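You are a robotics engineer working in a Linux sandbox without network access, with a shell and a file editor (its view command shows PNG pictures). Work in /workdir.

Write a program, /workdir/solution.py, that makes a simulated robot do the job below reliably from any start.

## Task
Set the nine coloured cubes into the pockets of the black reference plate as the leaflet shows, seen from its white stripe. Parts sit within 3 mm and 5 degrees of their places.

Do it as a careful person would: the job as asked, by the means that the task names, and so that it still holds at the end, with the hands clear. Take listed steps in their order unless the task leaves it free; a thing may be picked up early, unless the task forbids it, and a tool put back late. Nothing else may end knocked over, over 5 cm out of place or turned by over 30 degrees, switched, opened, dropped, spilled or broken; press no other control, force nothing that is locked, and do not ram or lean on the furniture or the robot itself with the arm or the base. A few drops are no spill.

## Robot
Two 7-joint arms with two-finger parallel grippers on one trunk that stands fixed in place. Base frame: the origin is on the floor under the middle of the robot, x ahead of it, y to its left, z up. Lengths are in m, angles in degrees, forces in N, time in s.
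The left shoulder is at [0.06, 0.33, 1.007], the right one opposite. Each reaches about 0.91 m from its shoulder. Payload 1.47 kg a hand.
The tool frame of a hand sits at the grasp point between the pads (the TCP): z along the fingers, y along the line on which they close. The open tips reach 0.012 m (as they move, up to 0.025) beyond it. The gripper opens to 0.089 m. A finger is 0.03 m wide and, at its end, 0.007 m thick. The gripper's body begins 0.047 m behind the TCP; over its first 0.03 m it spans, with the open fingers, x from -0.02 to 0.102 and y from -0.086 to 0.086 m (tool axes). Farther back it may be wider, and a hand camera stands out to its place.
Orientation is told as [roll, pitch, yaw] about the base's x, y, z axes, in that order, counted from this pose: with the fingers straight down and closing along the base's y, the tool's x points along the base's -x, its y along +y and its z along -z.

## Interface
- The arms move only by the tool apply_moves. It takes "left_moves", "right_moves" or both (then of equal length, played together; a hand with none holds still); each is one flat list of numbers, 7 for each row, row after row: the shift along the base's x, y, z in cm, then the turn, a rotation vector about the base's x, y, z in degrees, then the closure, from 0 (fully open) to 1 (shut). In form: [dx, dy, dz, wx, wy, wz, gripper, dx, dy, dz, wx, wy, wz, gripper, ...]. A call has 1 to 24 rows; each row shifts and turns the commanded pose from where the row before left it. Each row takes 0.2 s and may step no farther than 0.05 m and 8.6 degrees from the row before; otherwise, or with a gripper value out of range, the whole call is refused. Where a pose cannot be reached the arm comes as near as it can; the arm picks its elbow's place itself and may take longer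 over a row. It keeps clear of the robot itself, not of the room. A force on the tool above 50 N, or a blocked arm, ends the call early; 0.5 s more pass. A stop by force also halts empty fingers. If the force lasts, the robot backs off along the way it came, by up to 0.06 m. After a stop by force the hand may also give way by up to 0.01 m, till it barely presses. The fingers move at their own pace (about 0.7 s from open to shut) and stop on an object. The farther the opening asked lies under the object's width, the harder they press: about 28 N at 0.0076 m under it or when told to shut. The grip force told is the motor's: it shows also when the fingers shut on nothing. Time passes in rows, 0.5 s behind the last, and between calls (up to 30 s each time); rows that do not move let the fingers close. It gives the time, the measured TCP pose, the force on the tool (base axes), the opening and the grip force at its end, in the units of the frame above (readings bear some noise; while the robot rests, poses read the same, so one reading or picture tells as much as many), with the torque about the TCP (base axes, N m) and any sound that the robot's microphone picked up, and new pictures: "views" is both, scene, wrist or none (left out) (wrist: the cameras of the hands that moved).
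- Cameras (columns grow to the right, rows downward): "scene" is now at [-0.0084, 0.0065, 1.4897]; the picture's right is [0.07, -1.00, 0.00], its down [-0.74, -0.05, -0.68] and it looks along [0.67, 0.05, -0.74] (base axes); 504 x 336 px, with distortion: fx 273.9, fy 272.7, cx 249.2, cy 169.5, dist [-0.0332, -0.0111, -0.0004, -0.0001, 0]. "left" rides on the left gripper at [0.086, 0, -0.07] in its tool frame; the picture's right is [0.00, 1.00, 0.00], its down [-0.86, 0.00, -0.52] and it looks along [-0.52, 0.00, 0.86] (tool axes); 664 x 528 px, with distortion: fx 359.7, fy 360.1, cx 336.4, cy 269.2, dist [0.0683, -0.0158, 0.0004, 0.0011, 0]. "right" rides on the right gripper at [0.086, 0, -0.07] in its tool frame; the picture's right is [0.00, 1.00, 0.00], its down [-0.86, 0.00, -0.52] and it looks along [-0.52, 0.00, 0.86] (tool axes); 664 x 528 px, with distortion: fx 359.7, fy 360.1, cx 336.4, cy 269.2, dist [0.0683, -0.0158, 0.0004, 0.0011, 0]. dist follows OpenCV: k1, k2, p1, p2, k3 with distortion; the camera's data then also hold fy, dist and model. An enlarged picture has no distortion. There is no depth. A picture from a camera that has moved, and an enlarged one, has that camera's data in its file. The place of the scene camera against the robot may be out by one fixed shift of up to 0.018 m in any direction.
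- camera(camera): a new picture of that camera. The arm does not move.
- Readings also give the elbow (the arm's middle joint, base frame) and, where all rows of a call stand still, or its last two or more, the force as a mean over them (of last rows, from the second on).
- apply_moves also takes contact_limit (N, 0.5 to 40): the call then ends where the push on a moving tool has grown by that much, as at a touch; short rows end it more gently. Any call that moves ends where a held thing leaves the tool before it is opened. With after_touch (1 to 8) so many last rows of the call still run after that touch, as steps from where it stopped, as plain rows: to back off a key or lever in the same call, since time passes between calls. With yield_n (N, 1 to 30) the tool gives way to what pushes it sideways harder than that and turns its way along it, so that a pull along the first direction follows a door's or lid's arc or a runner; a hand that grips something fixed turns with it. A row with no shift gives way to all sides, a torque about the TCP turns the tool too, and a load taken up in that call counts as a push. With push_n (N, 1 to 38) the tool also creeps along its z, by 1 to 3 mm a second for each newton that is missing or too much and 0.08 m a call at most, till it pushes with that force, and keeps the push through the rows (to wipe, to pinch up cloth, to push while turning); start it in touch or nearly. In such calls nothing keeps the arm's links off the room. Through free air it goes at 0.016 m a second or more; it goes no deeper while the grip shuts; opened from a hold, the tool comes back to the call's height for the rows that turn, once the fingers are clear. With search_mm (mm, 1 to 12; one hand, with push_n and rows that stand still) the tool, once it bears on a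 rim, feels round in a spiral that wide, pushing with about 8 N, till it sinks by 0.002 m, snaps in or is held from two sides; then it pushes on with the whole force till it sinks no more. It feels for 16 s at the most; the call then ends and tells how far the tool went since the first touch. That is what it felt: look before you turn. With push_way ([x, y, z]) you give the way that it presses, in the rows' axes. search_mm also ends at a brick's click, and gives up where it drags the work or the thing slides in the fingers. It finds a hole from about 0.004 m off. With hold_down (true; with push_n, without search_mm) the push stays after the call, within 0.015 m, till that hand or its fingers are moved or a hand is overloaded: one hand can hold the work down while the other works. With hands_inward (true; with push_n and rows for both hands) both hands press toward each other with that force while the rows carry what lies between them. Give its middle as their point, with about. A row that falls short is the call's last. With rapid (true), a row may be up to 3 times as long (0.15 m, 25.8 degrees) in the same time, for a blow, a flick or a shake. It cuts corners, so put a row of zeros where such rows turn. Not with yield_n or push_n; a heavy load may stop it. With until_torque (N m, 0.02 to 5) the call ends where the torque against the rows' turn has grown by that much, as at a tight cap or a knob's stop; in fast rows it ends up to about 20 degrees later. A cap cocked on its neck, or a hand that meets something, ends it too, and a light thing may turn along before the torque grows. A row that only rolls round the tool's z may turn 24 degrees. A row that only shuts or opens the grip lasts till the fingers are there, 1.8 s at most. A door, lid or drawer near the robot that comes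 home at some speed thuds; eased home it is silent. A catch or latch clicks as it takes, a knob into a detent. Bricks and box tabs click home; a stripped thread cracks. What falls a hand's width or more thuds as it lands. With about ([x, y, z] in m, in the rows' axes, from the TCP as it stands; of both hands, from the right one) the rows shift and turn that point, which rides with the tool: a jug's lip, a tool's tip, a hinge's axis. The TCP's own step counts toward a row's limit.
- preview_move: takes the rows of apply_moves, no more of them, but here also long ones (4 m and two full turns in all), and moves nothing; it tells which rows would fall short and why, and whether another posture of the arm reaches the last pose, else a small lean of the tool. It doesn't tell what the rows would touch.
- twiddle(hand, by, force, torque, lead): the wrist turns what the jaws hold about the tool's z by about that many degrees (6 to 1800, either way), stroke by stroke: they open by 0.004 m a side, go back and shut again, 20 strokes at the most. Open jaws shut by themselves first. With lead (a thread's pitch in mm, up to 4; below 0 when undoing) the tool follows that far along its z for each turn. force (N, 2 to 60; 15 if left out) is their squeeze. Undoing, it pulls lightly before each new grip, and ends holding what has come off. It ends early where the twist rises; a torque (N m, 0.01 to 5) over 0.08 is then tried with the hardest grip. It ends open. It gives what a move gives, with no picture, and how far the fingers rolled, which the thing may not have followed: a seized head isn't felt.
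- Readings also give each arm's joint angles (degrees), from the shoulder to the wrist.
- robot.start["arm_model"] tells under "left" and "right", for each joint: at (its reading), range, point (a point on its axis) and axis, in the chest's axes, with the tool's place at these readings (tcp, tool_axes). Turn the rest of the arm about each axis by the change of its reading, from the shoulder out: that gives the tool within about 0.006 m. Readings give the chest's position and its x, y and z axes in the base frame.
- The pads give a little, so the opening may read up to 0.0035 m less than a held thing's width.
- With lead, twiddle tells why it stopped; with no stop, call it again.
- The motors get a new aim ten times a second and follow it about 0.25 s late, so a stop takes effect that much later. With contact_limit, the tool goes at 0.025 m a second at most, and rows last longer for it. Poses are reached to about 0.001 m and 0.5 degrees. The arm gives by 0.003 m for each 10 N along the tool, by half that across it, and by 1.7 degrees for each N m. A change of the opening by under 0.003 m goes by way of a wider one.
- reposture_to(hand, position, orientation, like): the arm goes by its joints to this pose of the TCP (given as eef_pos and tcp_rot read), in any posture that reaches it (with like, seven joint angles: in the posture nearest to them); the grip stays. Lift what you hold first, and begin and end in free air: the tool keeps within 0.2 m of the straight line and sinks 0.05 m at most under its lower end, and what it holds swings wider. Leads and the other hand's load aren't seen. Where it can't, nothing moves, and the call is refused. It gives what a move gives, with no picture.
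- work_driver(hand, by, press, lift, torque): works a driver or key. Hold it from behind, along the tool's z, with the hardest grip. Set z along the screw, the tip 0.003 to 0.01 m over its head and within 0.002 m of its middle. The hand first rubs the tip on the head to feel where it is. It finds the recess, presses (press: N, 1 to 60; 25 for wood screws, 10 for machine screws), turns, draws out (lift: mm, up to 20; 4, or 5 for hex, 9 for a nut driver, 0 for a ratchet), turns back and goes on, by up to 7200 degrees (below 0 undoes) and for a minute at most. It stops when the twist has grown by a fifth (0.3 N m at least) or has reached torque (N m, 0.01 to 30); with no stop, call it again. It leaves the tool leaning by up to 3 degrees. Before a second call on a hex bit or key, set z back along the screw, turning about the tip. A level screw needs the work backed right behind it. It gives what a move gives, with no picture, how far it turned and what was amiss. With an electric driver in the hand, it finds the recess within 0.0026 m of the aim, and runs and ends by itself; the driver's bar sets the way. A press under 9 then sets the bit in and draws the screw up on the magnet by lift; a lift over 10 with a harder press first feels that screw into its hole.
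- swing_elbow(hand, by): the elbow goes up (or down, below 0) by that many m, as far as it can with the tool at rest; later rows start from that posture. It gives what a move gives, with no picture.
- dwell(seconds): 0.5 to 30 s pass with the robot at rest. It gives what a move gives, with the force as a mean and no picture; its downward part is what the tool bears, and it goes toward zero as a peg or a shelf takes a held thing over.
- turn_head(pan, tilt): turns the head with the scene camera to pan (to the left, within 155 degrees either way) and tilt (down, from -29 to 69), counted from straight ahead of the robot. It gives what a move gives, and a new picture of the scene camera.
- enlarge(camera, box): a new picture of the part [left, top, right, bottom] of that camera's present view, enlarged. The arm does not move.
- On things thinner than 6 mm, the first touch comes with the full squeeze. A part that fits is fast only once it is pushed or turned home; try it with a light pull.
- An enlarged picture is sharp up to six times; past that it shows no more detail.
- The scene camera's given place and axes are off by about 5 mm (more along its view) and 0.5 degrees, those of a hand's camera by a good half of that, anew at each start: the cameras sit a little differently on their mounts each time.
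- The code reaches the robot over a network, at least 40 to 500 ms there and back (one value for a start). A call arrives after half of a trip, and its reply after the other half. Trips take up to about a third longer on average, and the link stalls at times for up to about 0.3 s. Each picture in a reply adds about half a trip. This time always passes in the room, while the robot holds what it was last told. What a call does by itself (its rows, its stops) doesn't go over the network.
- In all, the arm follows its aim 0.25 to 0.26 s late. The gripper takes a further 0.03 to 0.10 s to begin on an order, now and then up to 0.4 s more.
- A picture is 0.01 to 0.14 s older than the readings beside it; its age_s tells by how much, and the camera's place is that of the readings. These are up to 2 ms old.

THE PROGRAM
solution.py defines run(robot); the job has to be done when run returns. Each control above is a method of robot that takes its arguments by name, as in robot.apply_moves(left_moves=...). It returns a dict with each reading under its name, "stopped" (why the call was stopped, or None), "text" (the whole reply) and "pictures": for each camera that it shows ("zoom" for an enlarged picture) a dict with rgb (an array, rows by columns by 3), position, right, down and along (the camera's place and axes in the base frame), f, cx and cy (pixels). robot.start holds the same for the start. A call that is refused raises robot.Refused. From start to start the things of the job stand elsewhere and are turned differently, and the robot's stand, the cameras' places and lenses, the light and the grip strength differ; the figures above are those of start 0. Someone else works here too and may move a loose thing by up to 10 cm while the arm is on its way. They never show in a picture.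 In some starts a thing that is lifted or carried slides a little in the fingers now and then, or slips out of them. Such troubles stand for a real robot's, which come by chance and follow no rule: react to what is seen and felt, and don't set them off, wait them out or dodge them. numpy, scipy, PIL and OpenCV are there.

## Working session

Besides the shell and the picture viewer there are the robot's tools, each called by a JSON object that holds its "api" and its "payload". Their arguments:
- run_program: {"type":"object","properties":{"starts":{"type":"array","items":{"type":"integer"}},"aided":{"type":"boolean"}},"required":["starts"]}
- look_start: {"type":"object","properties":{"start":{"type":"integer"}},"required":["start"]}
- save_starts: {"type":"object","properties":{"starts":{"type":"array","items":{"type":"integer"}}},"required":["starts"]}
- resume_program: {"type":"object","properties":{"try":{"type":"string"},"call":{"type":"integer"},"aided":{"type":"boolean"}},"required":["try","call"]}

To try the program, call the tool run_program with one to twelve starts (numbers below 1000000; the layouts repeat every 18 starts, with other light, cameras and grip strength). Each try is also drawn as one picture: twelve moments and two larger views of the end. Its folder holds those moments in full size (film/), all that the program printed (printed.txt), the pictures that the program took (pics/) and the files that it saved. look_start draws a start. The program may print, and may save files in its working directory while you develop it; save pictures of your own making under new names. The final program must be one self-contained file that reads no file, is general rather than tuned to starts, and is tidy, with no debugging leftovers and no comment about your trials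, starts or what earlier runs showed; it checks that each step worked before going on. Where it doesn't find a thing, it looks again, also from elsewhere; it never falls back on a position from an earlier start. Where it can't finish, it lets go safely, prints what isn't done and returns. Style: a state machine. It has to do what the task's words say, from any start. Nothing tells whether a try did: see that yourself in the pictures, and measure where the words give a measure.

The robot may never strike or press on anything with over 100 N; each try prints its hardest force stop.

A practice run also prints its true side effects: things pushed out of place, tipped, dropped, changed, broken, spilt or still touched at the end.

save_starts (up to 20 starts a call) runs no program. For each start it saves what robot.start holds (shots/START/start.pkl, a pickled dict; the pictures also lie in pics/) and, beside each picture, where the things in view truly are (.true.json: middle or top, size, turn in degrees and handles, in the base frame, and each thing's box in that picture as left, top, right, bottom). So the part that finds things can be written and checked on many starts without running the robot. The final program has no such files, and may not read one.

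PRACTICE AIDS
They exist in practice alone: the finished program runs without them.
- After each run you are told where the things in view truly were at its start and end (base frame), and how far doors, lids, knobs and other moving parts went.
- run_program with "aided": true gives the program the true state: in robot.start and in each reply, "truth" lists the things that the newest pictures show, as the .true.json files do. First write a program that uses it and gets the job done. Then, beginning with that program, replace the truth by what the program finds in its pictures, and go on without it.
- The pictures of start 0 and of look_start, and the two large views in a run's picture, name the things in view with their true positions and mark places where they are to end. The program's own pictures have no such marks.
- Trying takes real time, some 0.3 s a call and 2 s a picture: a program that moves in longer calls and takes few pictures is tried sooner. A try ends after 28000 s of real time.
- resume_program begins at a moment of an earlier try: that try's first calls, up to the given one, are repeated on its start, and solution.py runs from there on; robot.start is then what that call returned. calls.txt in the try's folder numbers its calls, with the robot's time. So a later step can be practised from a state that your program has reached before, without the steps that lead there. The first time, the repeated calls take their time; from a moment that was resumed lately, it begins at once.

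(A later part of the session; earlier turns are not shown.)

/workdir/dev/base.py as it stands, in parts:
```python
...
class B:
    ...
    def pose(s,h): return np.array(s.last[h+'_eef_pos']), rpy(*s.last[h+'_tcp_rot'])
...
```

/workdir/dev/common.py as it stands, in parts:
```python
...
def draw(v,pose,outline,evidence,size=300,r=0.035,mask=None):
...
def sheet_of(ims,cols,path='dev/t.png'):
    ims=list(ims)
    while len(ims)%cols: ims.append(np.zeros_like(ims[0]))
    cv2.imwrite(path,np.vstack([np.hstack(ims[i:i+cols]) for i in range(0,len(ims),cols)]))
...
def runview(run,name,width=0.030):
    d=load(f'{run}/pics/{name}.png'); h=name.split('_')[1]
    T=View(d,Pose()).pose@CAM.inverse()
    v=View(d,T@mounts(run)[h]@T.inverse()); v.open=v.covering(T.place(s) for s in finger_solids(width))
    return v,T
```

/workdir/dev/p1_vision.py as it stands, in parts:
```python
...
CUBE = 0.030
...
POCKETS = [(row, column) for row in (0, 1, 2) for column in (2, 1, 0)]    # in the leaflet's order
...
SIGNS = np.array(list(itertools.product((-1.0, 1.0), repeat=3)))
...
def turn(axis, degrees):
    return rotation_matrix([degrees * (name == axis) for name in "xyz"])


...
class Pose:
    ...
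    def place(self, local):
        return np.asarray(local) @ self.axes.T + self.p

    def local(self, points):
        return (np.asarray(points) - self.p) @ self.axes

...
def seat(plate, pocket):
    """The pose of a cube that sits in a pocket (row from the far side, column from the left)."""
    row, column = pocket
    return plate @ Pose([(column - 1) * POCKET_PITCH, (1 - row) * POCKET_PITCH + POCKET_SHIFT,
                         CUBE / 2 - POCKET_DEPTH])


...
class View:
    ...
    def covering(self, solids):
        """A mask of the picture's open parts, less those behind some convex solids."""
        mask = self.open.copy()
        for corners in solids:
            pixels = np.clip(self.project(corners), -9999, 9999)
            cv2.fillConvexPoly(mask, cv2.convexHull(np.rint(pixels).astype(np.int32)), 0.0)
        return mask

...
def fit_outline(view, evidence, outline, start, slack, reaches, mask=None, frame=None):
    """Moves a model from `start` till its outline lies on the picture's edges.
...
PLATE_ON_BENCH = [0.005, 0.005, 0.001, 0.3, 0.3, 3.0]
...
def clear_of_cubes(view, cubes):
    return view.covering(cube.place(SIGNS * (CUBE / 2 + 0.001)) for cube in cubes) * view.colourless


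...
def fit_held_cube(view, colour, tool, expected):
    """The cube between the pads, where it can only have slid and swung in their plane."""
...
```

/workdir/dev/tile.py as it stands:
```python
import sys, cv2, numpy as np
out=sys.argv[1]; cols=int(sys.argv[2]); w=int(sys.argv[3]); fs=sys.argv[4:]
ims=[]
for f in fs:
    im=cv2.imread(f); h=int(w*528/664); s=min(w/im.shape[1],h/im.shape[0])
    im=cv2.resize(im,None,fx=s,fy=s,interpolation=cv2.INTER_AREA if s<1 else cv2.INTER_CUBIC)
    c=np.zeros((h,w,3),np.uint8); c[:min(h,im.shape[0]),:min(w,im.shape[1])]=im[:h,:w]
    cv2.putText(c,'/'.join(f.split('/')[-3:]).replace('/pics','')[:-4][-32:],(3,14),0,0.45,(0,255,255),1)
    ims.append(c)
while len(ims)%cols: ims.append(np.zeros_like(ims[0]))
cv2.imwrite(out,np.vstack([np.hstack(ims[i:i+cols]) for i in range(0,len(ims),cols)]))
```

{"api": "run_program", "payload": {"starts": [19,23,26]}}

```text
start 19: the program ran to its end; ended at 330 s after 247 calls; force stops 0; side effects: none; picture: runs/008_start19/film.png
truly, at the start (base frame, m): reference plate middle [0.532, 0.326, 0.859], turned -118.0 degrees; reference cube middle [0.579, -0.123, 0.865], turned -65.0 degrees; reference cube middle [0.505, 0.147, 0.865], turned -95.0 degrees; reference cube middle [0.589, 0.042, 0.869], turned 119.0 degrees; reference cube middle [0.432, 0.071, 0.865], turned 90.0 degrees; reference cube middle [0.546, -0.195, 0.865], turned 147.0 degrees; reference cube middle [0.585, 0.18, 0.865], turned 8.0 degrees; reference cube middle [0.515, -0.14, 0.865], turned 74.0 degrees; reference cube middle [0.495, -0.057, 0.869], turned 0.0 degrees; reference cube middle [0.571, 0.104, 0.869], turned -79.0 degrees; shallow tray middle [0.535, 0.015, 0.857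], turned -90.0 degrees; electric screwdriver middle [0.691, -0.211, 0.938], turned 72.0 degrees; screwdriver stand middle [0.697, -0.193, 0.889], turned -108.0 degrees; leaflet middle [0.76, 0.145, 0.983], turned -92.0 degrees
truly, at the end (base frame, m): reference plate middle [0.53, 0.325, 0.859], turned -118.0 degrees; reference cube middle [0.599, 0.341, 0.873], turned -28.0 degrees; reference cube middle [0.577, 0.3, 0.873], turned -28.0 degrees; reference cube middle [0.555, 0.259, 0.873], turned 152.0 degrees; reference cube middle [0.559, 0.364, 0.873], turned 152.0 degrees; reference cube middle [0.536, 0.322, 0.873], turned -118.0 degrees; reference cube middle [0.514, 0.281, 0.873], turned 62.0 degrees; reference cube middle [0.517, 0.385, 0.873], turned 152.0 degrees; reference cube middle [0.495, 0.345, 0.873], turned 62.0 degrees; reference cube middle [0.471, 0.303, 0.873], turned -28.0 degrees; data cable middle [0.728, 0.515, 0.969]
truly, parts that move: screwdriver button slides from 0 (shut) to 2 (open) mm: -0 at the start, -0 to -0 on the way, -0 at the end; power switch turns from 0 (shut) to 90 (open) degrees: 90 at the start, 90 to 90 on the way, 90 at the end; clamp switch turns from -25 (shut) to 25 (open) degrees: -25 at the start, -25 to -25 on the way, -25 at the end
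ff [ 0.2  0.4 51. ]
[182 233s 0.2c] align>INSERT held [-1.6 -0.4 26.6] [ 0.   0.  -0.2] off [ 0.1 -0.5 14.1] plate (532.7 325.4 869.4 y-117.9 t0.0)
   call 183 apply_moves  stopped: stopped in row 5 (left hand): the force on the tool changed by as much as was asked; the commanded pose now lies on the row's line, as far along as th
   call 184 apply_moves SEARCH stopped: stopped in row 2 (left hand): it sank and bears again, or is held from two sides; the commanded pose is now the measured one
[184 246s 0.0c] insert>RELEASE held [-1.6 -0.4 26.6] [ 0.   0.  -0.2] off [-3.7 -0.9  0.6]
[187 249s 0.2c] release>SURVEY 
[191 253s 0.8c] survey>CHOOSE re(498 -64 866) pi(514 -148 868)
[193 253s 0.0c] choose>APPROACH red left (0, 0.0, 0.046) pick (498.3 -64.4 892.3 y-0.8 t0.0) tw41 drop (495.2 344.7 899.5 y61.6 t0.0) tw60 spot False cost 0.7
[196 260s 0.2c] approach>GRASP (495.4 -57.5 870.5 y-0.1 t0.4) (0, 0.0, 0.046)
[199 264s 0.0c] grasp>CARRY off [-1.8 -0.3  3.3] w29.8
[202 270s 0.2c] carry>ALIGN held [-1.4 -0.3 29.4] [ 0.   0.  -0.1] off [ 0.1  2.4 48.5]
[209 276s 0.6c] align>INSERT held [-1.8 -0.5 29.5] [ 0.   0.  -0.1] off [ 0.5 -0.2 14.9] plate (531.0 324.7 869.3 y-118.5 t0.0)
[210 279s 0.0c] insert>RELEASE held [-1.8 -0.5 29.5] [ 0.   0.  -0.1] off [0.4 0.2 0.5]
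[213 282s 0.2c] release>SURVEY 
[217 285s 0.7c] survey>CHOOSE pi(514 -148 868)
[219 285s 0.0c] choose>APPROACH pink left (0, 0.0, 0.046) pick (514.1 -147.9 893.6 y-14.2 t0.0) tw32 drop (517.3 385.9 899.4 y61.7 t0.0) tw55 spot False cost 0.8
[222 292s 0.2c] approach>GRASP (515.1 -140.4 865.8 y-16.3 t0.5) (0, 0.0, 0.046)
[225 297s 0.0c] grasp>CARRY off [-0.5 -0.4  1. ] w30.1
[228 304s 0.2c] carry>ALIGN held [ 0.4 -0.5 26.8] [0. 0. 0.] off [ 0.4  0.7 51. ]
[233 309s 0.4c] align>INSERT held [-0.1 -0.4 27.2] [ 0.   0.  -0.1] off [-0.  -0.2 13.8] plate (530.6 324.5 869.9 y-118.2 t0.0)
   call 234 apply_moves  stopped: stopped in row 6 (left hand): the force on the tool changed by as much as was asked; the commanded pose now lies on the row's line, as far along as th
   call 235 apply_moves SEARCH stopped: stopped in row 2 (left hand): it sank and bears again, or is held from two sides; the commanded pose is now the measured one
[235 314s 0.0c] insert>RELEASE held [-0.1 -0.4 27.2] [ 0.   0.  -0.1] off [ 0.2 -0.7 -0.5]
[238 317s 0.2c] release>SURVEY 
[242 321s 0.7c] survey>CHOOSE 
[242 321s 0.0c] choose>INSPECT 
[245 326s 0.5c] inspect>FINISH 
[247 330s 0.0c] finish>DONE 
All nine cubes sit in their pockets.

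start 23: the program ran to its end; ended at 375 s after 263 calls; force stops 0; side effects: none; picture: runs/008_start23/film.png
truly, at the start (base frame, m): reference plate middle [0.694, 0.15, 0.859], turned -172.0 degrees; reference cube middle [0.645, -0.146, 0.869], turned -144.0 degrees; reference cube middle [0.686, 0.023, 0.865], turned 132.0 degrees; reference cube middle [0.572, 0.034, 0.865], turned -74.0 degrees; reference cube middle [0.639, -0.064, 0.869], turned -3.0 degrees; reference cube middle [0.766, -0.359, 0.865], turned 61.0 degrees; reference cube middle [0.57, -0.206, 0.865], turned -17.0 degrees; reference cube middle [0.682, -0.295, 0.865], turned 142.0 degrees; reference cube middle [0.714, -0.078, 0.869], turned 46.0 degrees; reference cube middle [0.583, -0.265, 0.865], turned 48.0 degrees; shallow tray middle [0.685, -0.135, 0.857], turned -90.0 degrees
truly, at the end (base frame, m): reference plate middle [0.694, 0.15, 0.859], turned -172.0 degrees; reference cube middle [0.748, 0.103, 0.873], turned -82.0 degrees; reference cube middle [0.701, 0.096, 0.873], turned 98.0 degrees; reference cube middle [0.655, 0.09, 0.873], turned -82.0 degrees; reference cube middle [0.741, 0.15, 0.873], turned 8.0 degrees; reference cube middle [0.695, 0.143, 0.873], turned 98.0 degrees; reference cube middle [0.649, 0.137, 0.873], turned 8.0 degrees; reference cube middle [0.571, 0.005, 0.865], turned 180.0 degrees; reference cube middle [0.689, 0.19, 0.873], turned 98.0 degrees; reference cube middle [0.642, 0.183, 0.873], turned 98.0 degrees
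truly, parts that move: screwdriver button slides from 0 (shut) to 2 (open) mm: -0 at the start, -0 to -0 on the way, -0 at the end; power switch turns from 0 (shut) to 90 (open) degrees: 90 at the start, 90 to 90 on the way, 90 at the end; clamp switch turns from -25 (shut) to 25 (open) degrees: -25 at the start, -25 to -25 on the way, -25 at the end; screwdriver bit turns from 0 (shut) to 360 (open) degrees: 0 at the start, 0 to 0 on the way, 0 at the end
 0.8c] survey>CHOOSE re(719 -81 865) pi(683 -299 866) br(578 -267 870)
[185 265s 0.0c] choose>APPROACH brown left (20, 0.005, 0.046) pick (568.0 -257.8 898.4 y-42.3 t20.0) tw7 drop (628.3 182.0 902.0 y7.8 t20.0) tw22 spot False cost 5.7
[188 272s 0.2c] approach>GRASP (581.1 -264.7 866.9 y-132.1 t0.2) (20, 0.005, 0.046)
[191 278s 0.0c] grasp>CARRY off [ 0.1  0.  -1.5] w29.8
[194 284s 0.2c] carry>ALIGN held [-5.1 -0.3 31.5] [-0.  20.   0.3] off [ 1.8  1.3 48.7]
[199 288s 0.4c] align>INSERT held [-4.8 -0.3 31.9] [-0.1 20.   0.4] off [ 0.2 -0.3 15.2] plate (694.9 148.6 869.2 y-172.3 t0.0)
[200 291s 0.0c] insert>RELEASE held [-4.8 -0.3 31.9] [-0.1 20.   0.4] off [ 0.2  0.2 -0. ]
[203 294s 0.2c] release>SURVEY 
[207 299s 0.9c] survey>CHOOSE re(719 -81 865) pi(683 -299 865)
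[209 299s 0.0c] choose>APPROACH red left (20, 0.0, 0.046) pick (712.8 -74.7 893.8 y-43.4 t20.0) tw-12 drop (681.0 188.5 902.0 y7.8 t20.0) tw21 spot False cost 6.9
[212 306s 0.2c] approach>GRASP (713.0 -78.5 869.8 y46.1 t0.3) (20, 0.0, 0.046)
[215 311s 0.0c] grasp>CARRY off [ 1.8  1.  -0.2] w30.0
[218 316s 0.2c] carry>ALIGN held [ 1.2 -0.2 29.2] [-0. 20.  0.] off [ 0.2  1.5 50. ]
[227 323s 0.8c] align>INSERT held [ 1.6 -0.2 29. ] [-0.1 20.   0.4] off [ 0.4 -0.1 14.3] plate (694.3 149.0 869.7 y-172.2 t0.0)
[228 326s 0.0c] insert>RELEASE held [ 1.6 -0.2 29. ] [-0.1 20.   0.4] off [ 0.2 -0.1  0.1]
[231 329s 0.2c] release>SURVEY 
[235 337s 0.8c] survey>CHOOSE pi(683 -299 865)
[237 337s 1.0c] choose>APPROACH pink right (0, 0.0, 0.046) pick (683.5 -299.3 891.0 y-36.3 t0.0) tw39 drop (570.0 4.0 893.3 y-0.0 t0.0) tw33 spot True cost 1.9
[240 343s 0.2c] approach>GRASP (681.9 -295.0 865.4 y-37.5 t0.1) (0, 0.0, 0.046)
[243 348s 0.0c] grasp>CARRY off [ 0.2  0.1 -0.1] w30.0
[246 354s 0.5c] carry>SET_DOWN held [ 0.8  0.3 28.4] [ 0.  0. -0.] off [ 0.2  0.9 59.3]
   call 248 apply_moves  stopped: stopped in row 9 (right hand): the force on the tool changed by as much as was asked; the commanded pose now lies on the row's line, as far along as t
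[248 360s 0.0c] set_down>RELEASE held [ 0.8  0.3 28.4] [ 0.  0. -0.] off [0.5 1.  1.4]
[250 362s 0.0c] release>SURVEY 
The plate is no longer where it was.
[254 368s 0.1c] survey>MEASURE_PLATE pi(570 5 866)
The plate is not to be found.
[263 375s 1.6c] measure_plate>FINISH plate (675.7 98.7 868.6 y7.9 t0.0) bench 0.8504 head [ 7.6 -9.6 -1.7] sheet (814.3 -64.1 855.6 y-90.7 t60.2)
[263 375s 0.0c] finish>DONE 
Not done: the pink cube is not in its pocket (stopped early).

start 26: the program ran to its end; ended at 455 s after 362 calls; force stops 0; side effects: none; picture: runs/008_start26/film.png
truly, at the start (base frame, m): reference plate middle [0.678, 0.14, 0.859], turned 18.0 degrees; reference cube middle [0.684, -0.134, 0.869], turned -98.0 degrees; reference cube middle [0.632, -0.274, 0.865], turned 171.0 degrees; reference cube middle [0.744, -0.133, 0.869], turned -42.0 degrees; reference cube middle [0.756, -0.303, 0.865], turned 8.0 degrees; reference cube middle [0.698, -0.291, 0.865], turned -98.0 degrees; reference cube middle [0.581, 0.004, 0.865], turned 11.0 degrees; reference cube middle [0.626, -0.199, 0.869], turned 65.0 degrees; reference cube middle [0.697, -0.229, 0.869], turned 90.0 degrees; reference cube middle [0.567, -0.127, 0.865], turned -86.0 degrees; shallow tray middle [0.685, -0.135, 0.857], turned -90.0 degrees
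truly, at the end (base frame, m): reference plate middle [0.678, 0.14, 0.859], turned 18.0 degrees; reference cube middle [0.685, -0.135, 0.869], turned -98.0 degrees; reference cube middle [0.661, 0.19, 0.873], turned -162.0 degrees; reference cube middle [0.706, 0.205, 0.873], turned 18.0 degrees; reference cube middle [0.756, -0.303, 0.865], turned 8.0 degrees; reference cube middle [0.698, -0.291, 0.865], turned -98.0 degrees; reference cube middle [0.581, 0.004, 0.865], turned 11.0 degrees; reference cube middle [0.626, -0.199, 0.869], turned 65.0 degrees; reference cube middle [0.697, -0.229, 0.869], turned 90.0 degrees; reference cube middle [0.567, -0.127, 0.865], turned -86.0 degrees
truly, parts that move: power switch turns from 0 (shut) to 90 (open) degrees: 90 at the start, 90 to 90 on the way, 90 at the end; screwdriver bit turns from 0 (shut) to 360 (open) degrees: 0 at the start, 0 to 0 on the way, 0 at the end; screwdriver button slides from 0 (shut) to 2 (open) mm: -0 at the start, -0 to -0 on the way, -0 at the end
313 389s 0.6c] align>CARRY held [ 0.5 -0.6 33.5] [-0.  20.   0.3] off [ 1.   0.4 12.9] plate (676.2 139.0 869.3 y17.5 t0.0)
[316 392s 0.3c] carry>ALIGN held [ 1.1 -0.6 33.3] [-0.  20.   0.3] off [ 0.7  0.1 46.1]
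The plate is not under the hand.
[319 396s 0.6c] align>CARRY held [ 0.7 -0.3 33.2] [-0.1 20.   0.4] off [ 0.3 -0.7 14.2] plate (675.8 138.8 869.4 y17.5 t0.0)
[322 399s 0.3c] carry>ALIGN held [ 0.9 -0.3 33.2] [-0.1 20.   0.3] off [ 1.2 -0.9 46.8]
The plate is not under the hand.
[325 403s 0.6c] align>CARRY held [ 0.4 -0.7 33.1] [-0.1 20.   0.3] off [-1.5  0.7 14.1] plate (676.0 138.9 869.3 y17.5 t0.0)
[328 406s 0.3c] carry>ALIGN held [ 0.6 -0.8 33.5] [-0.  20.   0.3] off [ 1.5  0.6 46.6]
The plate is not under the hand.
[331 409s 0.6c] align>CARRY held [ 0.2 -0.6 33.6] [-0.1 20.   0.3] off [-1.1 -1.2 14.7] plate (676.1 138.7 869.4 y17.5 t0.0)
[334 413s 0.4c] carry>ALIGN held [ 0.5 -0.5 33.3] [-0.1 20.   0.3] off [ 0.6  0.9 46.8]
The plate is not under the hand.
[337 416s 0.6c] align>CARRY held [ 0.5 -0.3 33.4] [-0.1 20.   0.3] off [ 0.6 -0.1 14.6] plate (676.2 139.0 869.4 y17.6 t0.0)
[340 420s 0.3c] carry>ALIGN held [ 0.8 -0.7 33.3] [-0.  20.   0.2] off [ 0.  -0.2 47.1]
The plate is not under the hand.
[343 423s 0.6c] align>CARRY held [ 0.5 -0.7 33.3] [-0.  20.   0.2] off [-0.4  0.2 13.7] plate (676.2 138.9 869.4 y17.5 t0.0)
[346 426s 0.3c] carry>ALIGN held [ 0.6 -0.5 33.4] [-0.  20.   0.3] off [ 0.9 -0.2 47.2]
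The plate is not under the hand.
[349 430s 0.6c] align>CARRY held [ 0.3 -0.5 33.6] [-0.  20.   0.2] off [-0.1  0.8 14.5] plate (676.3 138.9 869.4 y17.5 t0.0)
[352 433s 0.3c] carry>ALIGN held [ 0.6 -0.7 33. ] [-0.  20.   0.2] off [ 1.2 -0.2 46.3]
The plate is not under the hand.
[355 436s 0.6c] align>FINISH held [ 0.7 -0.5 33.3] [-0.  20.   0.3] off [ 0.1 -0.1 15.1] plate (676.2 138.9 869.5 y17.5 t0.0)
   call 358 apply_moves  stopped: stopped in row 21 (right hand): the force on the tool changed by as much as was asked; the commanded pose now lies on the row's line, as far along as 
[362 455s 0.0c] finish>DONE 
Not done: the red cube is not in its pocket (stopped early).
Not done: the orange cube is not in its pocket (stopped early).
Not done: the yellow cube is not in its pocket (stopped early).
Not done: the green cube is not in its pocket (stopped early).
Not done: the blue cube is not in its pocket (stopped early).
Not done: the pink cube is not in its pocket (stopped early).
Not done: the brown cube is not in its pocket (stopped early).
```

```bash
cd /workdir; ls runs/008_start19 runs/008_start19/film; cut -c1-260 runs/008_start19/printed.txt | sed -n 1,75p
```

```text
runs/008_start19:
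calls.txt
film
film.png
pics
printed.txt
solution.py

runs/008_start19/film:
00_0s.png
01_18s.png
02_44s.png
03_61s.png
04_78s.png
05_105s.png
06_125s.png
07_157s.png
08_190s.png
09_226s.png
10_292s.png
11_330s.png
[6 10s 0.1c] prepare>READ_LEAFLET left mount p [-7.24  0.39  1.78] r [-0.062 -0.338  0.   ] right mount p [-2.48 -0.01  4.68] r [ 0.072 -0.182 -0.121]
[8 11s 0.2c] read_leaflet>MEASURE_PLATE (683.2 149.2 852.5 y-91.7 t60.2) purple white green yellow blue orange brown red pink
[12 15s 1.2c] measure_plate>SURVEY plate (532.2 325.2 868.8 y-117.6 t0.0) bench 0.8503 head [-22.6  -5.7   8.8] sheet (660.6 143.6 861.3 y-91.7 t60.2)
[16 19s 1.3c] survey>CHOOSE re(498 -65 866) or(430 67 866) ye(585 178 867) gr(576 -130 870) bl(545 -203 870) pu(592 37 869) pi(514 -148 867) br(572 100 869) wh(504 144 866)
[18 19s 0.0c] choose>APPROACH purple left (0, 0.0, 0.046) pick (591.7 37.1 894.9 y30.2 t0.0) tw59 drop (557.4 259.0 899.2 y62.4 t0.0) tw71 spot False cost 0.4
[21 26s 0.6c] approach>GRASP (589.6 42.0 868.9 y29.6 t0.4) (0, 0.0, 0.046)
[24 32s 0.0c] grasp>CARRY off [ 2.2  0.7 -1.5] w29.8
[27 36s 0.6c] carry>ALIGN held [ 2.9 -0.4 23.7] [0. 0. 0.] off [-1.8 -2.1 50.9]
[36 44s 0.8c] align>INSERT held [ 2.7 -0.3 23.6] [0.  0.  0.1] off [-0.   0.4 14.9] plate (531.7 325.3 869.9 y-117.8 t0.0)
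[37 47s 0.0c] insert>RELEASE held [ 2.7 -0.3 23.6] [0.  0.  0.1] off [-0.5  0.4 -0.2]
[40 50s 0.2c] release>SURVEY 
[44 54s 1.2c] survey>CHOOSE re(498 -65 866) or(430 67 866) ye(585 178 867) gr(576 -130 871) bl(545 -203 869) pi(514 -148 867) br(572 100 869) wh(504 144 867)
[46 54s 0.0c] choose>APPROACH white left (0, 0.0, 0.046) pick (503.9 143.7 892.6 y-4.6 t0.0) tw18 drop (578.9 300.6 900.0 y62.3 t0.0) tw66 spot False cost 0.3
[49 60s 0.7c] approach>GRASP (505.9 146.8 865.3 y-94.3 t0.4) (0, 0.0, 0.046)
[52 65s 0.0c] grasp>CARRY off [ 2.5 -0.2  0.9] w29.9
[55 70s 0.4c] carry>ALIGN held [ 3.8 -0.4 26.2] [0. 0. 0.] off [-0.7 -1.6 51.1]
[62 76s 0.5c] align>INSERT held [ 3.9 -0.7 26.2] [0.  0.  0.2] off [-0.1 -0.2 14.5] plate (531.8 324.9 869.7 y-117.7 t0.0)
[63 78s 0.0c] insert>RELEASE held [ 3.9 -0.7 26.2] [0.  0.  0.2] off [ 0.5 -0.8 -0.1]
[66 81s 0.2c] release>SURVEY 
[70 85s 1.1c] survey>CHOOSE re(498 -64 866) or(430 67 866) ye(585 178 867) gr(576 -130 871) bl(545 -203 869) pi(514 -148 867) br(572 100 869)
[72 85s 0.0c] choose>APPROACH green left (7, 0.0, 0.046) pick (573.1 -131.6 898.3 y25.2 t7.0) tw67 drop (598.8 339.4 901.2 y62.3 t7.0) tw61 spot False cost 1.5
[75 92s 0.5c] approach>GRASP (579.1 -123.6 866.5 y25.4 t0.0) (7, 0.0, 0.046)
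[78 98s 0.0c] grasp>CARRY off [-2.  -0.4  0.5] w30.1
[81 105s 0.4c] carry>ALIGN held [-1.  -0.6 30.8] [ 0.   7.  -0.2] off [ 0.4  1.7 47.4]
[86 109s 0.4c] align>INSERT held [-1.4 -0.4 31. ] [ 0.   7.  -0.3] off [ 0.2  0.6 14.5] plate (531.6 325.1 869.6 y-117.6 t0.0)
[87 112s 0.0c] insert>RELEASE held [-1.4 -0.4 31. ] [ 0.   7.  -0.3] off [ 0.6  0.6 -0.1]
[90 115s 0.2c] release>SURVEY 
[94 119s 1.0c] survey>CHOOSE re(498 -65 866) or(430 67 866) ye(586 178 867) bl(545 -203 870) pi(515 -148 867) br(572 100 870)
[96 119s 0.0c] choose>APPROACH yellow left (0, 0.0, 0.046) pick (585.7 178.0 892.6 y10.4 t0.0) tw27 drop (515.0 280.8 900.1 y62.2 t0.0) tw68 spot False cost 0.8
[99 125s 0.4c] approach>GRASP (585.8 180.2 865.6 y8.0 t0.1) (0, 0.0, 0.046)
[102 130s 0.0c] grasp>CARRY off [ 3.1  2.2 -0.9] w30.2
[105 135s 0.3c] carry>ALIGN held [ 4.1 -0.5 24.3] [0.  0.  0.2] off [-3.3 -3.9 53.7]
[110 140s 0.4c] align>INSERT held [ 4.1 -0.5 24.4] [0.  0.  0.2] off [ 0.2  0.3 14.3] plate (531.9 325.3 869.5 y-117.8 t0.0)
   call 111 apply_moves  stopped: stopped in row 10 (left hand): the force on the tool changed by as much as was asked; the commanded pose now lies on the row's line, as far along as t
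[111 142s 0.0c] insert>RELEASE held [ 4.1 -0.5 24.4] [0.  0.  0.2] off [ 0.5 -0.   0.2]
[114 145s 0.2c] release>SURVEY 
[118 149s 1.0c] survey>CHOOSE re(499 -65 866) or(430 67 866) bl(545 -203 869) pi(514 -148 867) br(572 100 870)
[120 149s 0.0c] choose>APPROACH blue left (14, 0.0, 0.046) pick (539.7 -199.9 897.6 y-33.3 t14.0) tw15 drop (534.7 317.5 901.8 y62.2 t14.0) tw64 spot False cost 2.1
[123 157s 0.3c] approach>GRASP (546.6 -195.0 866.3 y-32.8 t0.1) (14, 0.0, 0.046)
[126 161s 0.0c] grasp>CARRY off [-1.  -0.7  2.9] w30.1
[129 168s 0.3c] carry>ALIGN held [ 1.  -0.4 32.1] [-0. 14.  0.] off [-0.1  0.9 46.8]
[136 174s 0.6c] align>INSERT held [ 1.1 -0.  31.8] [ 0.  14.  -0.2] off [-0.4 -0.1 14.5] plate (531.5 325.6 869.5 y-117.7 t0.0)
   call 137 apply_moves  stopped: stopped in row 10 (left hand): the force on the tool changed by as much as was asked; the commanded pose now lies on the row's line, as far along as t
[137 177s 0.0c] insert>RELEASE held [ 1.1 -0.  31.8] [ 0.  14.  -0.2] off [-0.5 -0.3  0.1]
[140 180s 0.2c] release>SURVEY 
[144 184s 0.9c] survey>CHOOSE re(498 -64 866) or(430 67 866) pi(514 -148 867) br(572 100 869)
[146 184s 0.0c] choose>APPROACH orange left (0, 0.0, 0.046) pick (430.4 67.3 891.9 y1.2 t0.0) tw36 drop (559.4 364.5 899.6 y62.2 t0.0) tw58 spot False cost 0.7
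[149 190s 0.4c] approach>GRASP (432.4 70.7 865.6 y0.4 t0.2) (0, 0.0, 0.046)
[152 195s 0.0c] grasp>CARRY off [2.4 0.4 0.2] w29.9
[155 200s 0.3c] carry>ALIGN held [ 3.1 -0.2 25.5] [ 0.   0.  -0.1] off [-0.  -0.1 53.5]
[160 205s 0.4c] align>INSERT held [ 2.9 -0.1 25.7] [ 0.   0.  -0.2] off [ 0.1  0.3 15.2] plate (531.6 325.8 869.1 y-117.7 t0.0)
   call 161 apply_moves  stopped: stopped in row 11 (left hand): the force on the tool changed by as much as was asked; the commanded pose now lies on the row's line, as far along as t
[161 208s 0.0c] insert>RELEASE held [ 2.9 -0.1 25.7] [ 0.   0.  -0.2] off [0.3 0.2 0.6]
[164 211s 0.2c] release>SURVEY 
[168 215s 0.9c] survey>CHOOSE re(498 -64 866) pi(514 -148 868) br(572 100 870)
[170 215s 0.0c] choose>APPROACH brown left (0, 0.0, 0.046) pick (571.7 100.0 895.7 y10.7 t0.0) tw35 drop (473.5 302.8 899.5 y62.2 t0.0) tw66 spot False cost 0.8
[173 221s 0.2c] approach>GRASP (571.3 103.6 870.4 y-79.0 t0.2) (0, 0.0, 0.046)
[176 226s 0.0c] grasp>CARRY off [-1.2 -1.7  0.5] w29.8
[179 230s 0.2c] carry>ALIGN held [-1.4 -0.6 26.6] [0. 0. 0.] off [ 0.2  0.4 51. ]
[182 233s 0.2c] align>INSERT held [-1.6 -0.4 26.6] [ 0.   0.  -0.2] off [ 0.1 -0.5 14.1] plate (532.7 325.4 869.4 y-117.9 t0.0)
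   call 183 apply_moves  stopped: stopped in row 5 (left hand): the force on the tool changed by as much as was asked; the commanded pose now lies on the row's line, as far along as th
   call 184 apply_moves SEARCH stopped: stopped in row 2 (left hand): it sank and bears again, or is held from two sides; the commanded pose is now the measured one
[184 246s 0.0c] insert>RELEASE held [-1.6 -0.4 26.6] [ 0.   0.  -0.2] off [-3.7 -0.9  0.6]
[187 249s 0.2c] release>SURVEY 
[191 253s 0.8c] survey>CHOOSE re(498 -64 866) pi(514 -148 868)
[193 253s 0.0c] choose>APPROACH red left (0, 0.0, 0.046) pick (498.3 -64.4 892.3 y-0.8 t0.0) tw41 drop (495.2 344.7 899.5 y61.6 t0.0) tw60 spot False cost 0.7
[196 260s 0.2c] approach>GRASP (495.4 -57.5 870.5 y-0.1 t0.4) (0, 0.0, 0.046)
[199 264s 0.0c] grasp>CARRY off [-1.8 -0.3  3.3] w29.8
[202 270s 0.2c] carry>ALIGN held [-1.4 -0.3 29.4] [ 0.   0.  -0.1] off [ 0.1  2.4 48.5]
[209 276s 0.6c] align>INSERT held [-1.8 -0.5 29.5] [ 0.   0.  -0.1] off [ 0.5 -0.2 14.9] plate (531.0 324.7 869.3 y-118.5 t0.0)
[210 279s 0.0c] insert>RELEASE held [-1.8 -0.5 29.5] [ 0.   0.  -0.1] off [0.4 0.2 0.5]
[213 282s 0.2c] release>SURVEY 
[217 285s 0.7c] survey>CHOOSE pi(514 -148 868)
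[219 285s 0.0c] choose>APPROACH pink left (0, 0.0, 0.046) pick (514.1 -147.9 893.6 y-14.2 t0.0) tw32 drop (517.3 385.9 899.4 y61.7 t0.0) tw55 spot False cost 0.8
[222 292s 0.2c] approach>GRASP (515.1 -140.4 865.8 y-16.3 t0.5) (0, 0.0, 0.046)
```

```bash
cd /workdir && cut -c1-260 runs/008_start26/printed.txt | sed -n 1,45p; ls runs/008_start26/pics/*.png | xargs -n1 basename | tr '\n' ' ' | cut -c1-900;echo; ls runs/008_start23/pics/*.png | tail -12
```

```text
[6 10s 0.1c] prepare>READ_LEAFLET left mount p [-0.24  4.4   3.98] r [-0.285  0.031 -0.21 ] right mount p [ 1.65  0.8  -5.02] r [-0.311  0.06   0.034]
[8 12s 0.1c] read_leaflet>MEASURE_PLATE (811.9 -27.5 854.2 y-89.2 t60.1) purple white green yellow blue orange brown red pink
[12 17s 1.2c] measure_plate>SURVEY plate (676.1 141.3 869.2 y17.9 t0.0) bench 0.8507 head [1.4 7.5 2.5] sheet (813.2 -20.0 856.7 y-89.2 t60.1)
[17 22s 1.5c] survey>CHOOSE re(702 -235 865) or(753 -306 868) ye(579 4 865) gr(683 -136 869) bl(696 -294 866) pu(744 -135 869) pi(626 -202 867) br(560 -127 869) wh(631 -278 864)
[19 22s 0.3c] choose>APPROACH purple right (14, 0.0, 0.046) pick (739.4 -131.2 897.0 y-42.7 t14.0) tw59 drop (628.2 -74.4 895.8 y-15.0 t14.0) tw39 spot True cost 2.9
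[22 30s 0.9c] approach>GRASP (742.7 -132.8 870.1 y47.7 t0.1) (14, 0.0, 0.046)
[25 36s 0.0c] grasp>CARRY off [ 0.4  1.8 -0.7] w29.7
[28 39s 0.9c] carry>SET_DOWN held [-0.7 -0.5 28.1] [-0.  14.   0.2] off [ 0.6 -1.4 51.6]
   call 30 apply_moves  stopped: stopped in row 9 (right hand): the force on the tool changed by as much as was asked; the commanded pose now lies on the row's line, as far along as t
[30 46s 0.0c] set_down>RELEASE held [-0.7 -0.5 28.1] [-0.  14.   0.2] off [0.3 0.6 1.6]
[32 48s 0.0c] release>SURVEY 
[37 53s 1.5c] survey>CHOOSE re(702 -235 865) or(753 -306 868) ye(578 4 865) gr(683 -136 869) bl(696 -294 866) pu(635 -77 868) pi(626 -202 867) br(560 -127 868) wh(630 -278 864)
[39 53s 0.0c] choose>APPROACH purple left (7, 0.0, 0.046) pick (632.1 -75.8 895.7 y-14.6 t7.0) tw21 drop (704.0 206.6 901.1 y17.5 t7.0) tw28 spot False cost 0.4
[42 61s 0.9c] approach>GRASP (635.3 -75.1 869.0 y-104.7 t0.2) (7, 0.0, 0.046)
[45 67s 0.0c] grasp>CARRY off [-0.8  0.3  3. ] w29.9
[48 72s 0.5c] carry>ALIGN held [-0.6  0.4 30.1] [-0.   7.   0.1] off [ 3.7  4.2 43.8]
[53 77s 0.4c] align>INSERT held [-0.6  0.  30.3] [-0.  7.  0.] off [ 0.2  0.2 14.1] plate (676.7 139.8 868.8 y17.8 t0.0)
[54 80s 0.0c] insert>RELEASE held [-0.6  0.  30.3] [-0.  7.  0.] off [0.3 0.2 0.2]
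[57 83s 0.2c] release>SURVEY 
[62 88s 1.3c] survey>CHOOSE re(701 -235 865) or(753 -306 868) ye(579 4 865) gr(683 -136 869) bl(696 -294 866) pi(627 -202 867) br(560 -127 869) wh(631 -278 864)
[64 88s 0.3c] choose>APPROACH white right (0, 0.0, 0.046) pick (630.9 -277.8 889.9 y-8.6 t0.0) tw14 drop (634.0 -76.0 893.6 y-15.0 t0.0) tw39 spot True cost 1.6
[67 94s 0.7c] approach>GRASP (631.1 -274.1 865.9 y-9.3 t0.2) (0, 0.0, 0.046)
[70 101s 0.0c] grasp>CARRY off [ 1.6 -0.7  1.2] w29.9
[73 105s 0.7c] carry>SET_DOWN held [ 1.6 -0.3 26.2] [ 0.   0.  -0.1] off [ 0.2  2.5 58.2]
   call 75 apply_moves  stopped: stopped in row 8 (right hand): the force on the tool changed by as much as was asked; the commanded pose now lies on the row's line, as far along as t
[75 111s 0.0c] set_down>RELEASE held [ 1.6 -0.3 26.2] [ 0.   0.  -0.1] off [ 0.8 -0.   3.4]
[77 114s 0.0c] release>SURVEY 
[81 119s 0.9c] survey>CHOOSE re(702 -235 865) or(753 -306 868) ye(578 4 866) gr(683 -137 869) bl(695 -294 867) pi(626 -202 867) br(560 -127 869) wh(635 -77 866)
[83 119s 0.0c] choose>APPROACH white left (7, 0.0, 0.046) pick (632.3 -76.4 893.4 y-14.9 t7.0) tw20 drop (660.1 193.1 900.2 y17.5 t7.0) tw30 spot False cost 0.4
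[86 126s 0.8c] approach>GRASP (632.8 -75.2 869.0 y-14.8 t0.1) (7, 0.0, 0.046)
[89 132s 0.0c] grasp>CARRY off [ 1.8 -1.4  1.7] w29.5
[92 137s 0.4c] carry>ALIGN held [ 1.6 -0.1 28.4] [ 0.   7.  -0.1] off [ 2.   2.5 49.1]
[99 143s 0.5c] align>INSERT held [ 2.   0.2 28.6] [ 0.   7.  -0.1] off [-0.4  0.6 14.2] plate (676.5 140.1 868.7 y17.8 t0.0)
[100 146s 0.0c] insert>RELEASE held [ 2.   0.2 28.6] [ 0.   7.  -0.1] off [-0.2 -0.5 -0.2]
[103 149s 0.2c] release>SURVEY 
[107 154s 1.0c] survey>CHOOSE re(702 -234 865) or(753 -306 868) ye(579 4 865) gr(683 -136 869) bl(695 -294 867) pi(626 -202 867) br(560 -127 868)
[109 154s 0.0c] choose>APPROACH green right (20, 0.0, 0.046) pick (674.5 -135.2 897.6 y-8.0 t20.0) tw26 drop (606.9 173.4 902.0 y17.9 t20.0) tw25 spot False cost 2.5
[112 161s 0.5c] approach>GRASP (682.5 -134.6 870.3 y-7.8 t0.0) (20, 0.0, 0.046)
[115 166s 0.0c] grasp>CARRY off [-0.5  1.6  2.5] w30.2
[118 171s 0.3c] carry>ALIGN held [ 1.  -0.4 33.3] [-0.  20.   0.1] off [ 3.6  1.6 44.9]
The plate is not under the hand.
[121 175s 0.6c] align>CARRY held [ 0.6 -0.4 33.7] [-0.  20.   0.2] off [-0.6 -0.3 15.8] plate (676.1 138.6 869.4 y17.5 t0.0)
[124 178s 0.3c] carry>ALIGN held [ 0.6 -0.5 33.4] [-0.  20.   0.2] off [ 0.9 -0.6 47.2]
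The plate is not under the hand.
[127 182s 0.6c] align>CARRY held [ 0.5 -0.5 33.1] [-0.  20.   0.2] off [ 0.7 -1.  14. ] plate (676.2 138.9 869.4 y17.6 t0.0)
000_left.png 000_right.png 000_scene.png 004_left.png 008_right.png 009_scene.png 010_zoom.png 011_zoom.png 012_zoom.png 015_left.png 019_zoom.png 020_zoom.png 021_zoom.png 027_right.png 034_right.png 043_zoom.png 044_zoom.png 046_zoom.png 052_left.png 060_left.png 063_left.png 065_left.png 071_left.png 075_zoom.png 076_zoom.png 077_zoom.png 083_right.png 090_right.png 099_zoom.png 100_zoom.png 106_left.png 113_left.png 116_left.png 119_left.png 121_left.png 125_left.png 129_zoom.png 130_zoom.png 136_right.png 143_right.png 146_right.png 149_right.png 153_right.png 156_right.png 159_right.png 163_right.png 166_right.png 169_right.png 173_right.png 176_right.png 179_right.png 182_right.png 186_right.png 189_right.png 192_right.png 196_right.png 199_right.png 202_right.png 205_right.png 209_right.png 212_right.png 215_right.png 218_right.png 222_right.png 225_right.png 228_right.png 231_ri

runs/008_start23/pics/283_right.png
runs/008_start23/pics/291_zoom.png
runs/008_start23/pics/292_zoom.png
runs/008_start23/pics/293_zoom.png
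runs/008_start23/pics/294_scene.png
runs/008_start23/pics/295_zoom.png
runs/008_start23/pics/296_scene.png
runs/008_start23/pics/297_zoom.png
runs/008_start23/pics/298_scene.png
runs/008_start23/pics/299_zoom.png
runs/008_start23/pics/300_scene.png
runs/008_start23/pics/301_zoom.png
```

```bash
cd /workdir && python dev/tile.py dev/t.png 3 600 runs/008_start26/pics/{143,146}_right.png runs/008_start23/pics/{012_zoom,291_zoom,293_zoom,295_zoom}.png; ls runs/008_start19/pics/*.png | xargs -n1 basename | tr '\n' ' '
```

```text
000_left.png 000_right.png 000_scene.png 004_left.png 007_right.png 008_scene.png 009_zoom.png 010_zoom.png 011_zoom.png 013_left.png 017_zoom.png 018_zoom.png 024_left.png 031_left.png 035_left.png 037_left.png 039_left.png 042_left.png 047_left.png 050_zoom.png 051_zoom.png 057_left.png 065_left.png 069_left.png 071_left.png 073_left.png 078_left.png 082_zoom.png 083_zoom.png 089_left.png 097_left.png 100_left.png 102_left.png 107_left.png 111_zoom.png 112_zoom.png 118_left.png 125_left.png 128_left.png 131_left.png 135_left.png 139_zoom.png 140_zoom.png 146_left.png 153_left.png 156_left.png 158_left.png 160_left.png 165_left.png 168_zoom.png 169_zoom.png 175_left.png 182_left.png 185_left.png 187_left.png 191_left.png 195_zoom.png 196_zoom.png 201_left.png 208_left.png 211_left.png 217_left.png 220_zoom.png 221_zoom.png 227_left.png 233_left.png 237_left.png 239_left.png 241_left.png 245_left.png 248_zoom.png 249_zoom.png 255_left.png 261_left.png 265_left.png 267_left.png 272_left.png 275_zoom.png 276_zoom.png 280_left.png 
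```

View /workdir/dev/t.png

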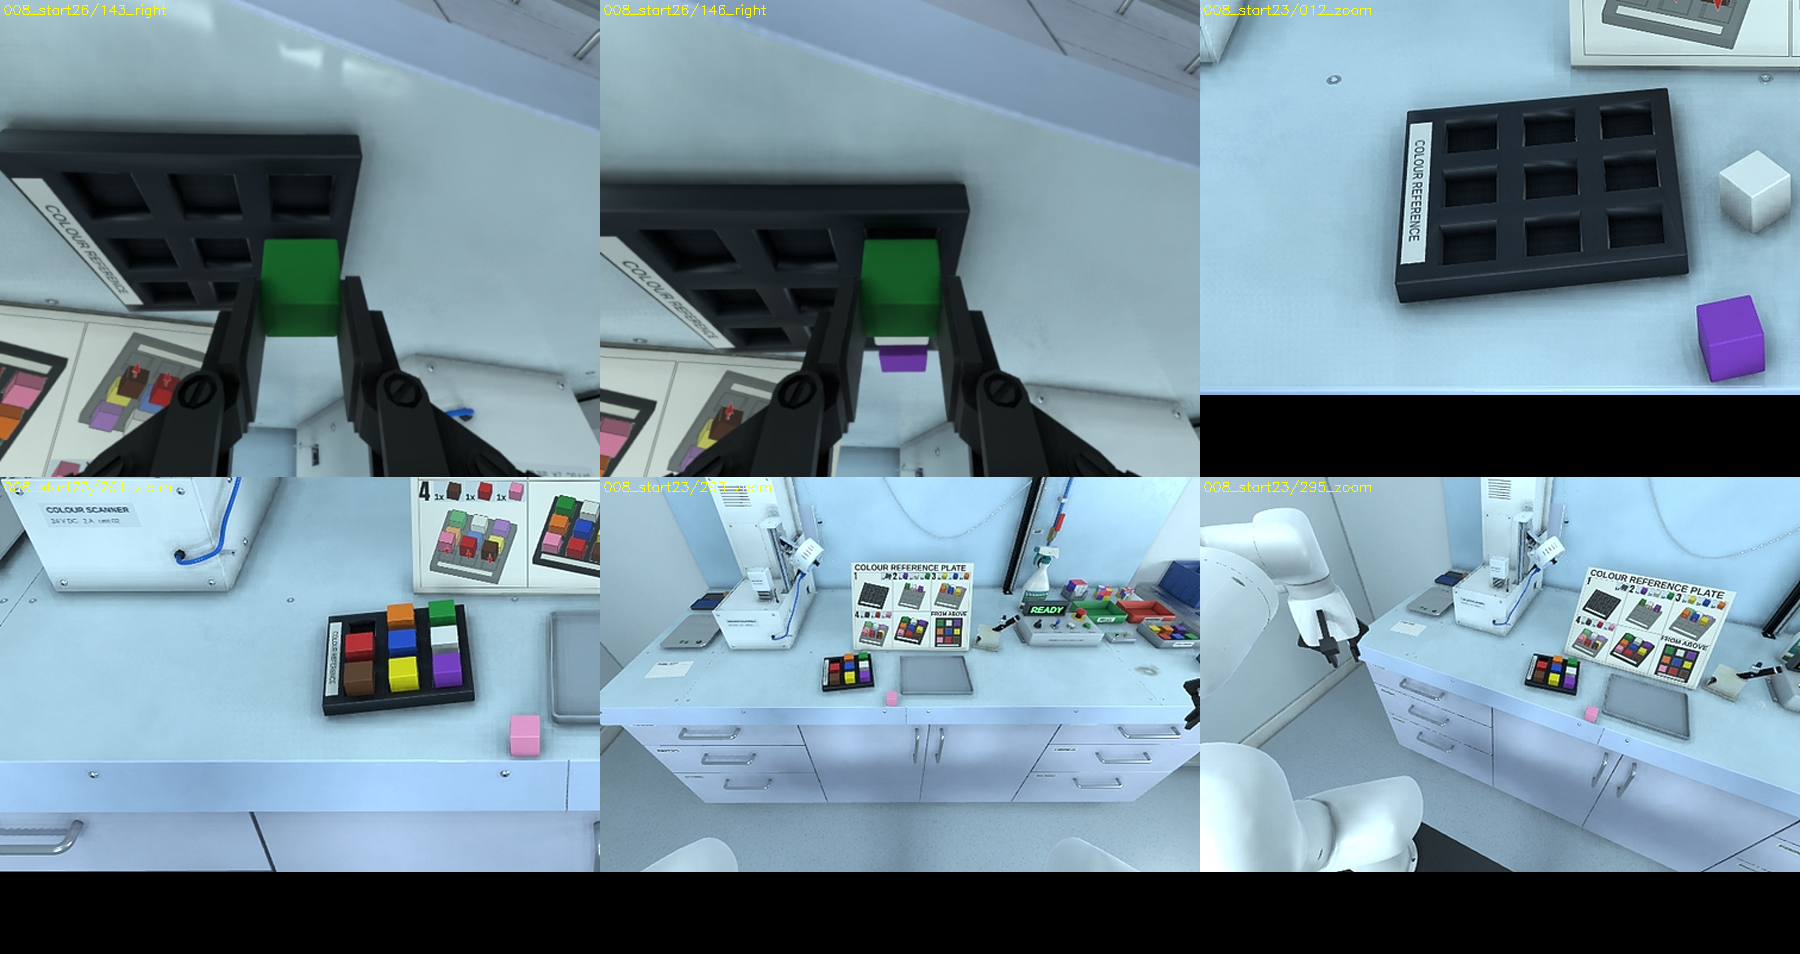

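```bash
cd /workdir && df -h . | tail -1; grep -n "mount\|measure_plate" runs/008_start23/printed.txt | cut -c1-250; cat > dev/t9.py <<'EOF'
from common import *
ims=[]
for run,plate,name,col,k,lean in (('runs/008_start26',Pose([0.6762,0.1389,0.8694],turn('z',17.5)),'146_right','green',2,20),('runs/008_start26',Pose([0.6762,0.1389,0.8694],turn('z',17.5)),'143_right','green',2,20),
    ('runs/008_start23',Pose([0.6943,0.149,0.869],turn('z',-172.2)),'283_right','pink',8,0),('runs/008_start19',Pose([0.5316,0.3255,0.869],turn('z',-117.7)),'211_left','brown',6,0)):
    v,T=runview(run,name)
    f=fit_held_cube(v,col,T,Pose([0,0,0.028],turn('y',lean)))
    v.open=v.covering([f.pose.place(SIGNS*(CUBE/2+0.001))])
    mask=clear_of_cubes(v,[seat(plate,p) for p in POCKETS[:k]])
    fit=fit_outline(v,v.darkness,plate_outline,plate,PLATE_ON_BENCH,[0.008,0.004,0.002],mask)
    print(name,f.support,' | %.2f %.2f %s %.2f'%(fit.support,fit.seen,plate.local(fit.pose.p)*1000,fit.pose.yaw))
    ims.append(draw(v,fit.pose,plate_outline,v.darkness/2*(0.3+0.7*mask),size=480,r=0.13,mask=mask))
sheet_of(ims,4)
EOF
python dev/t9.py
```

```text
/dev/vda        252G  1.7G   80G   3% /
1:[6 10s 0.1c] prepare>READ_LEAFLET left mount p [ 0.26  0.47 -2.61] r [-0.009  0.002 -0.026] right mount p [ 0.4   1.08 -6.41] r [ 0.056 -0.108 -0.25 ]
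3:[12 17s 1.2c] measure_plate>SURVEY plate (694.2 148.9 868.9 y-172.1 t0.0) bench 0.8504 head [ 7.6 -9.6 -1.7] sheet (814.3 -64.1 855.6 y-90.7 t60.2)
95:[263 375s 1.6c] measure_plate>FINISH plate (675.7 98.7 868.6 y7.9 t0.0) bench 0.8504 head [ 7.6 -9.6 -1.7] sheet (814.3 -64.1 855.6 y-90.7 t60.2)
146_right 1.0  | 0.46 0.64 [-0.5  0.4  0.2] 17.91
143_right 1.0  | 0.73 0.75 [-0.2 -0.2  0.1] 17.51
283_right 1.0  | 0.64 0.09 [-0.2 -1.5 -0. ] -171.65
211_left 0.9318181818181818  | 0.97 0.26 [-0.4  1.   0.5] -117.89
```

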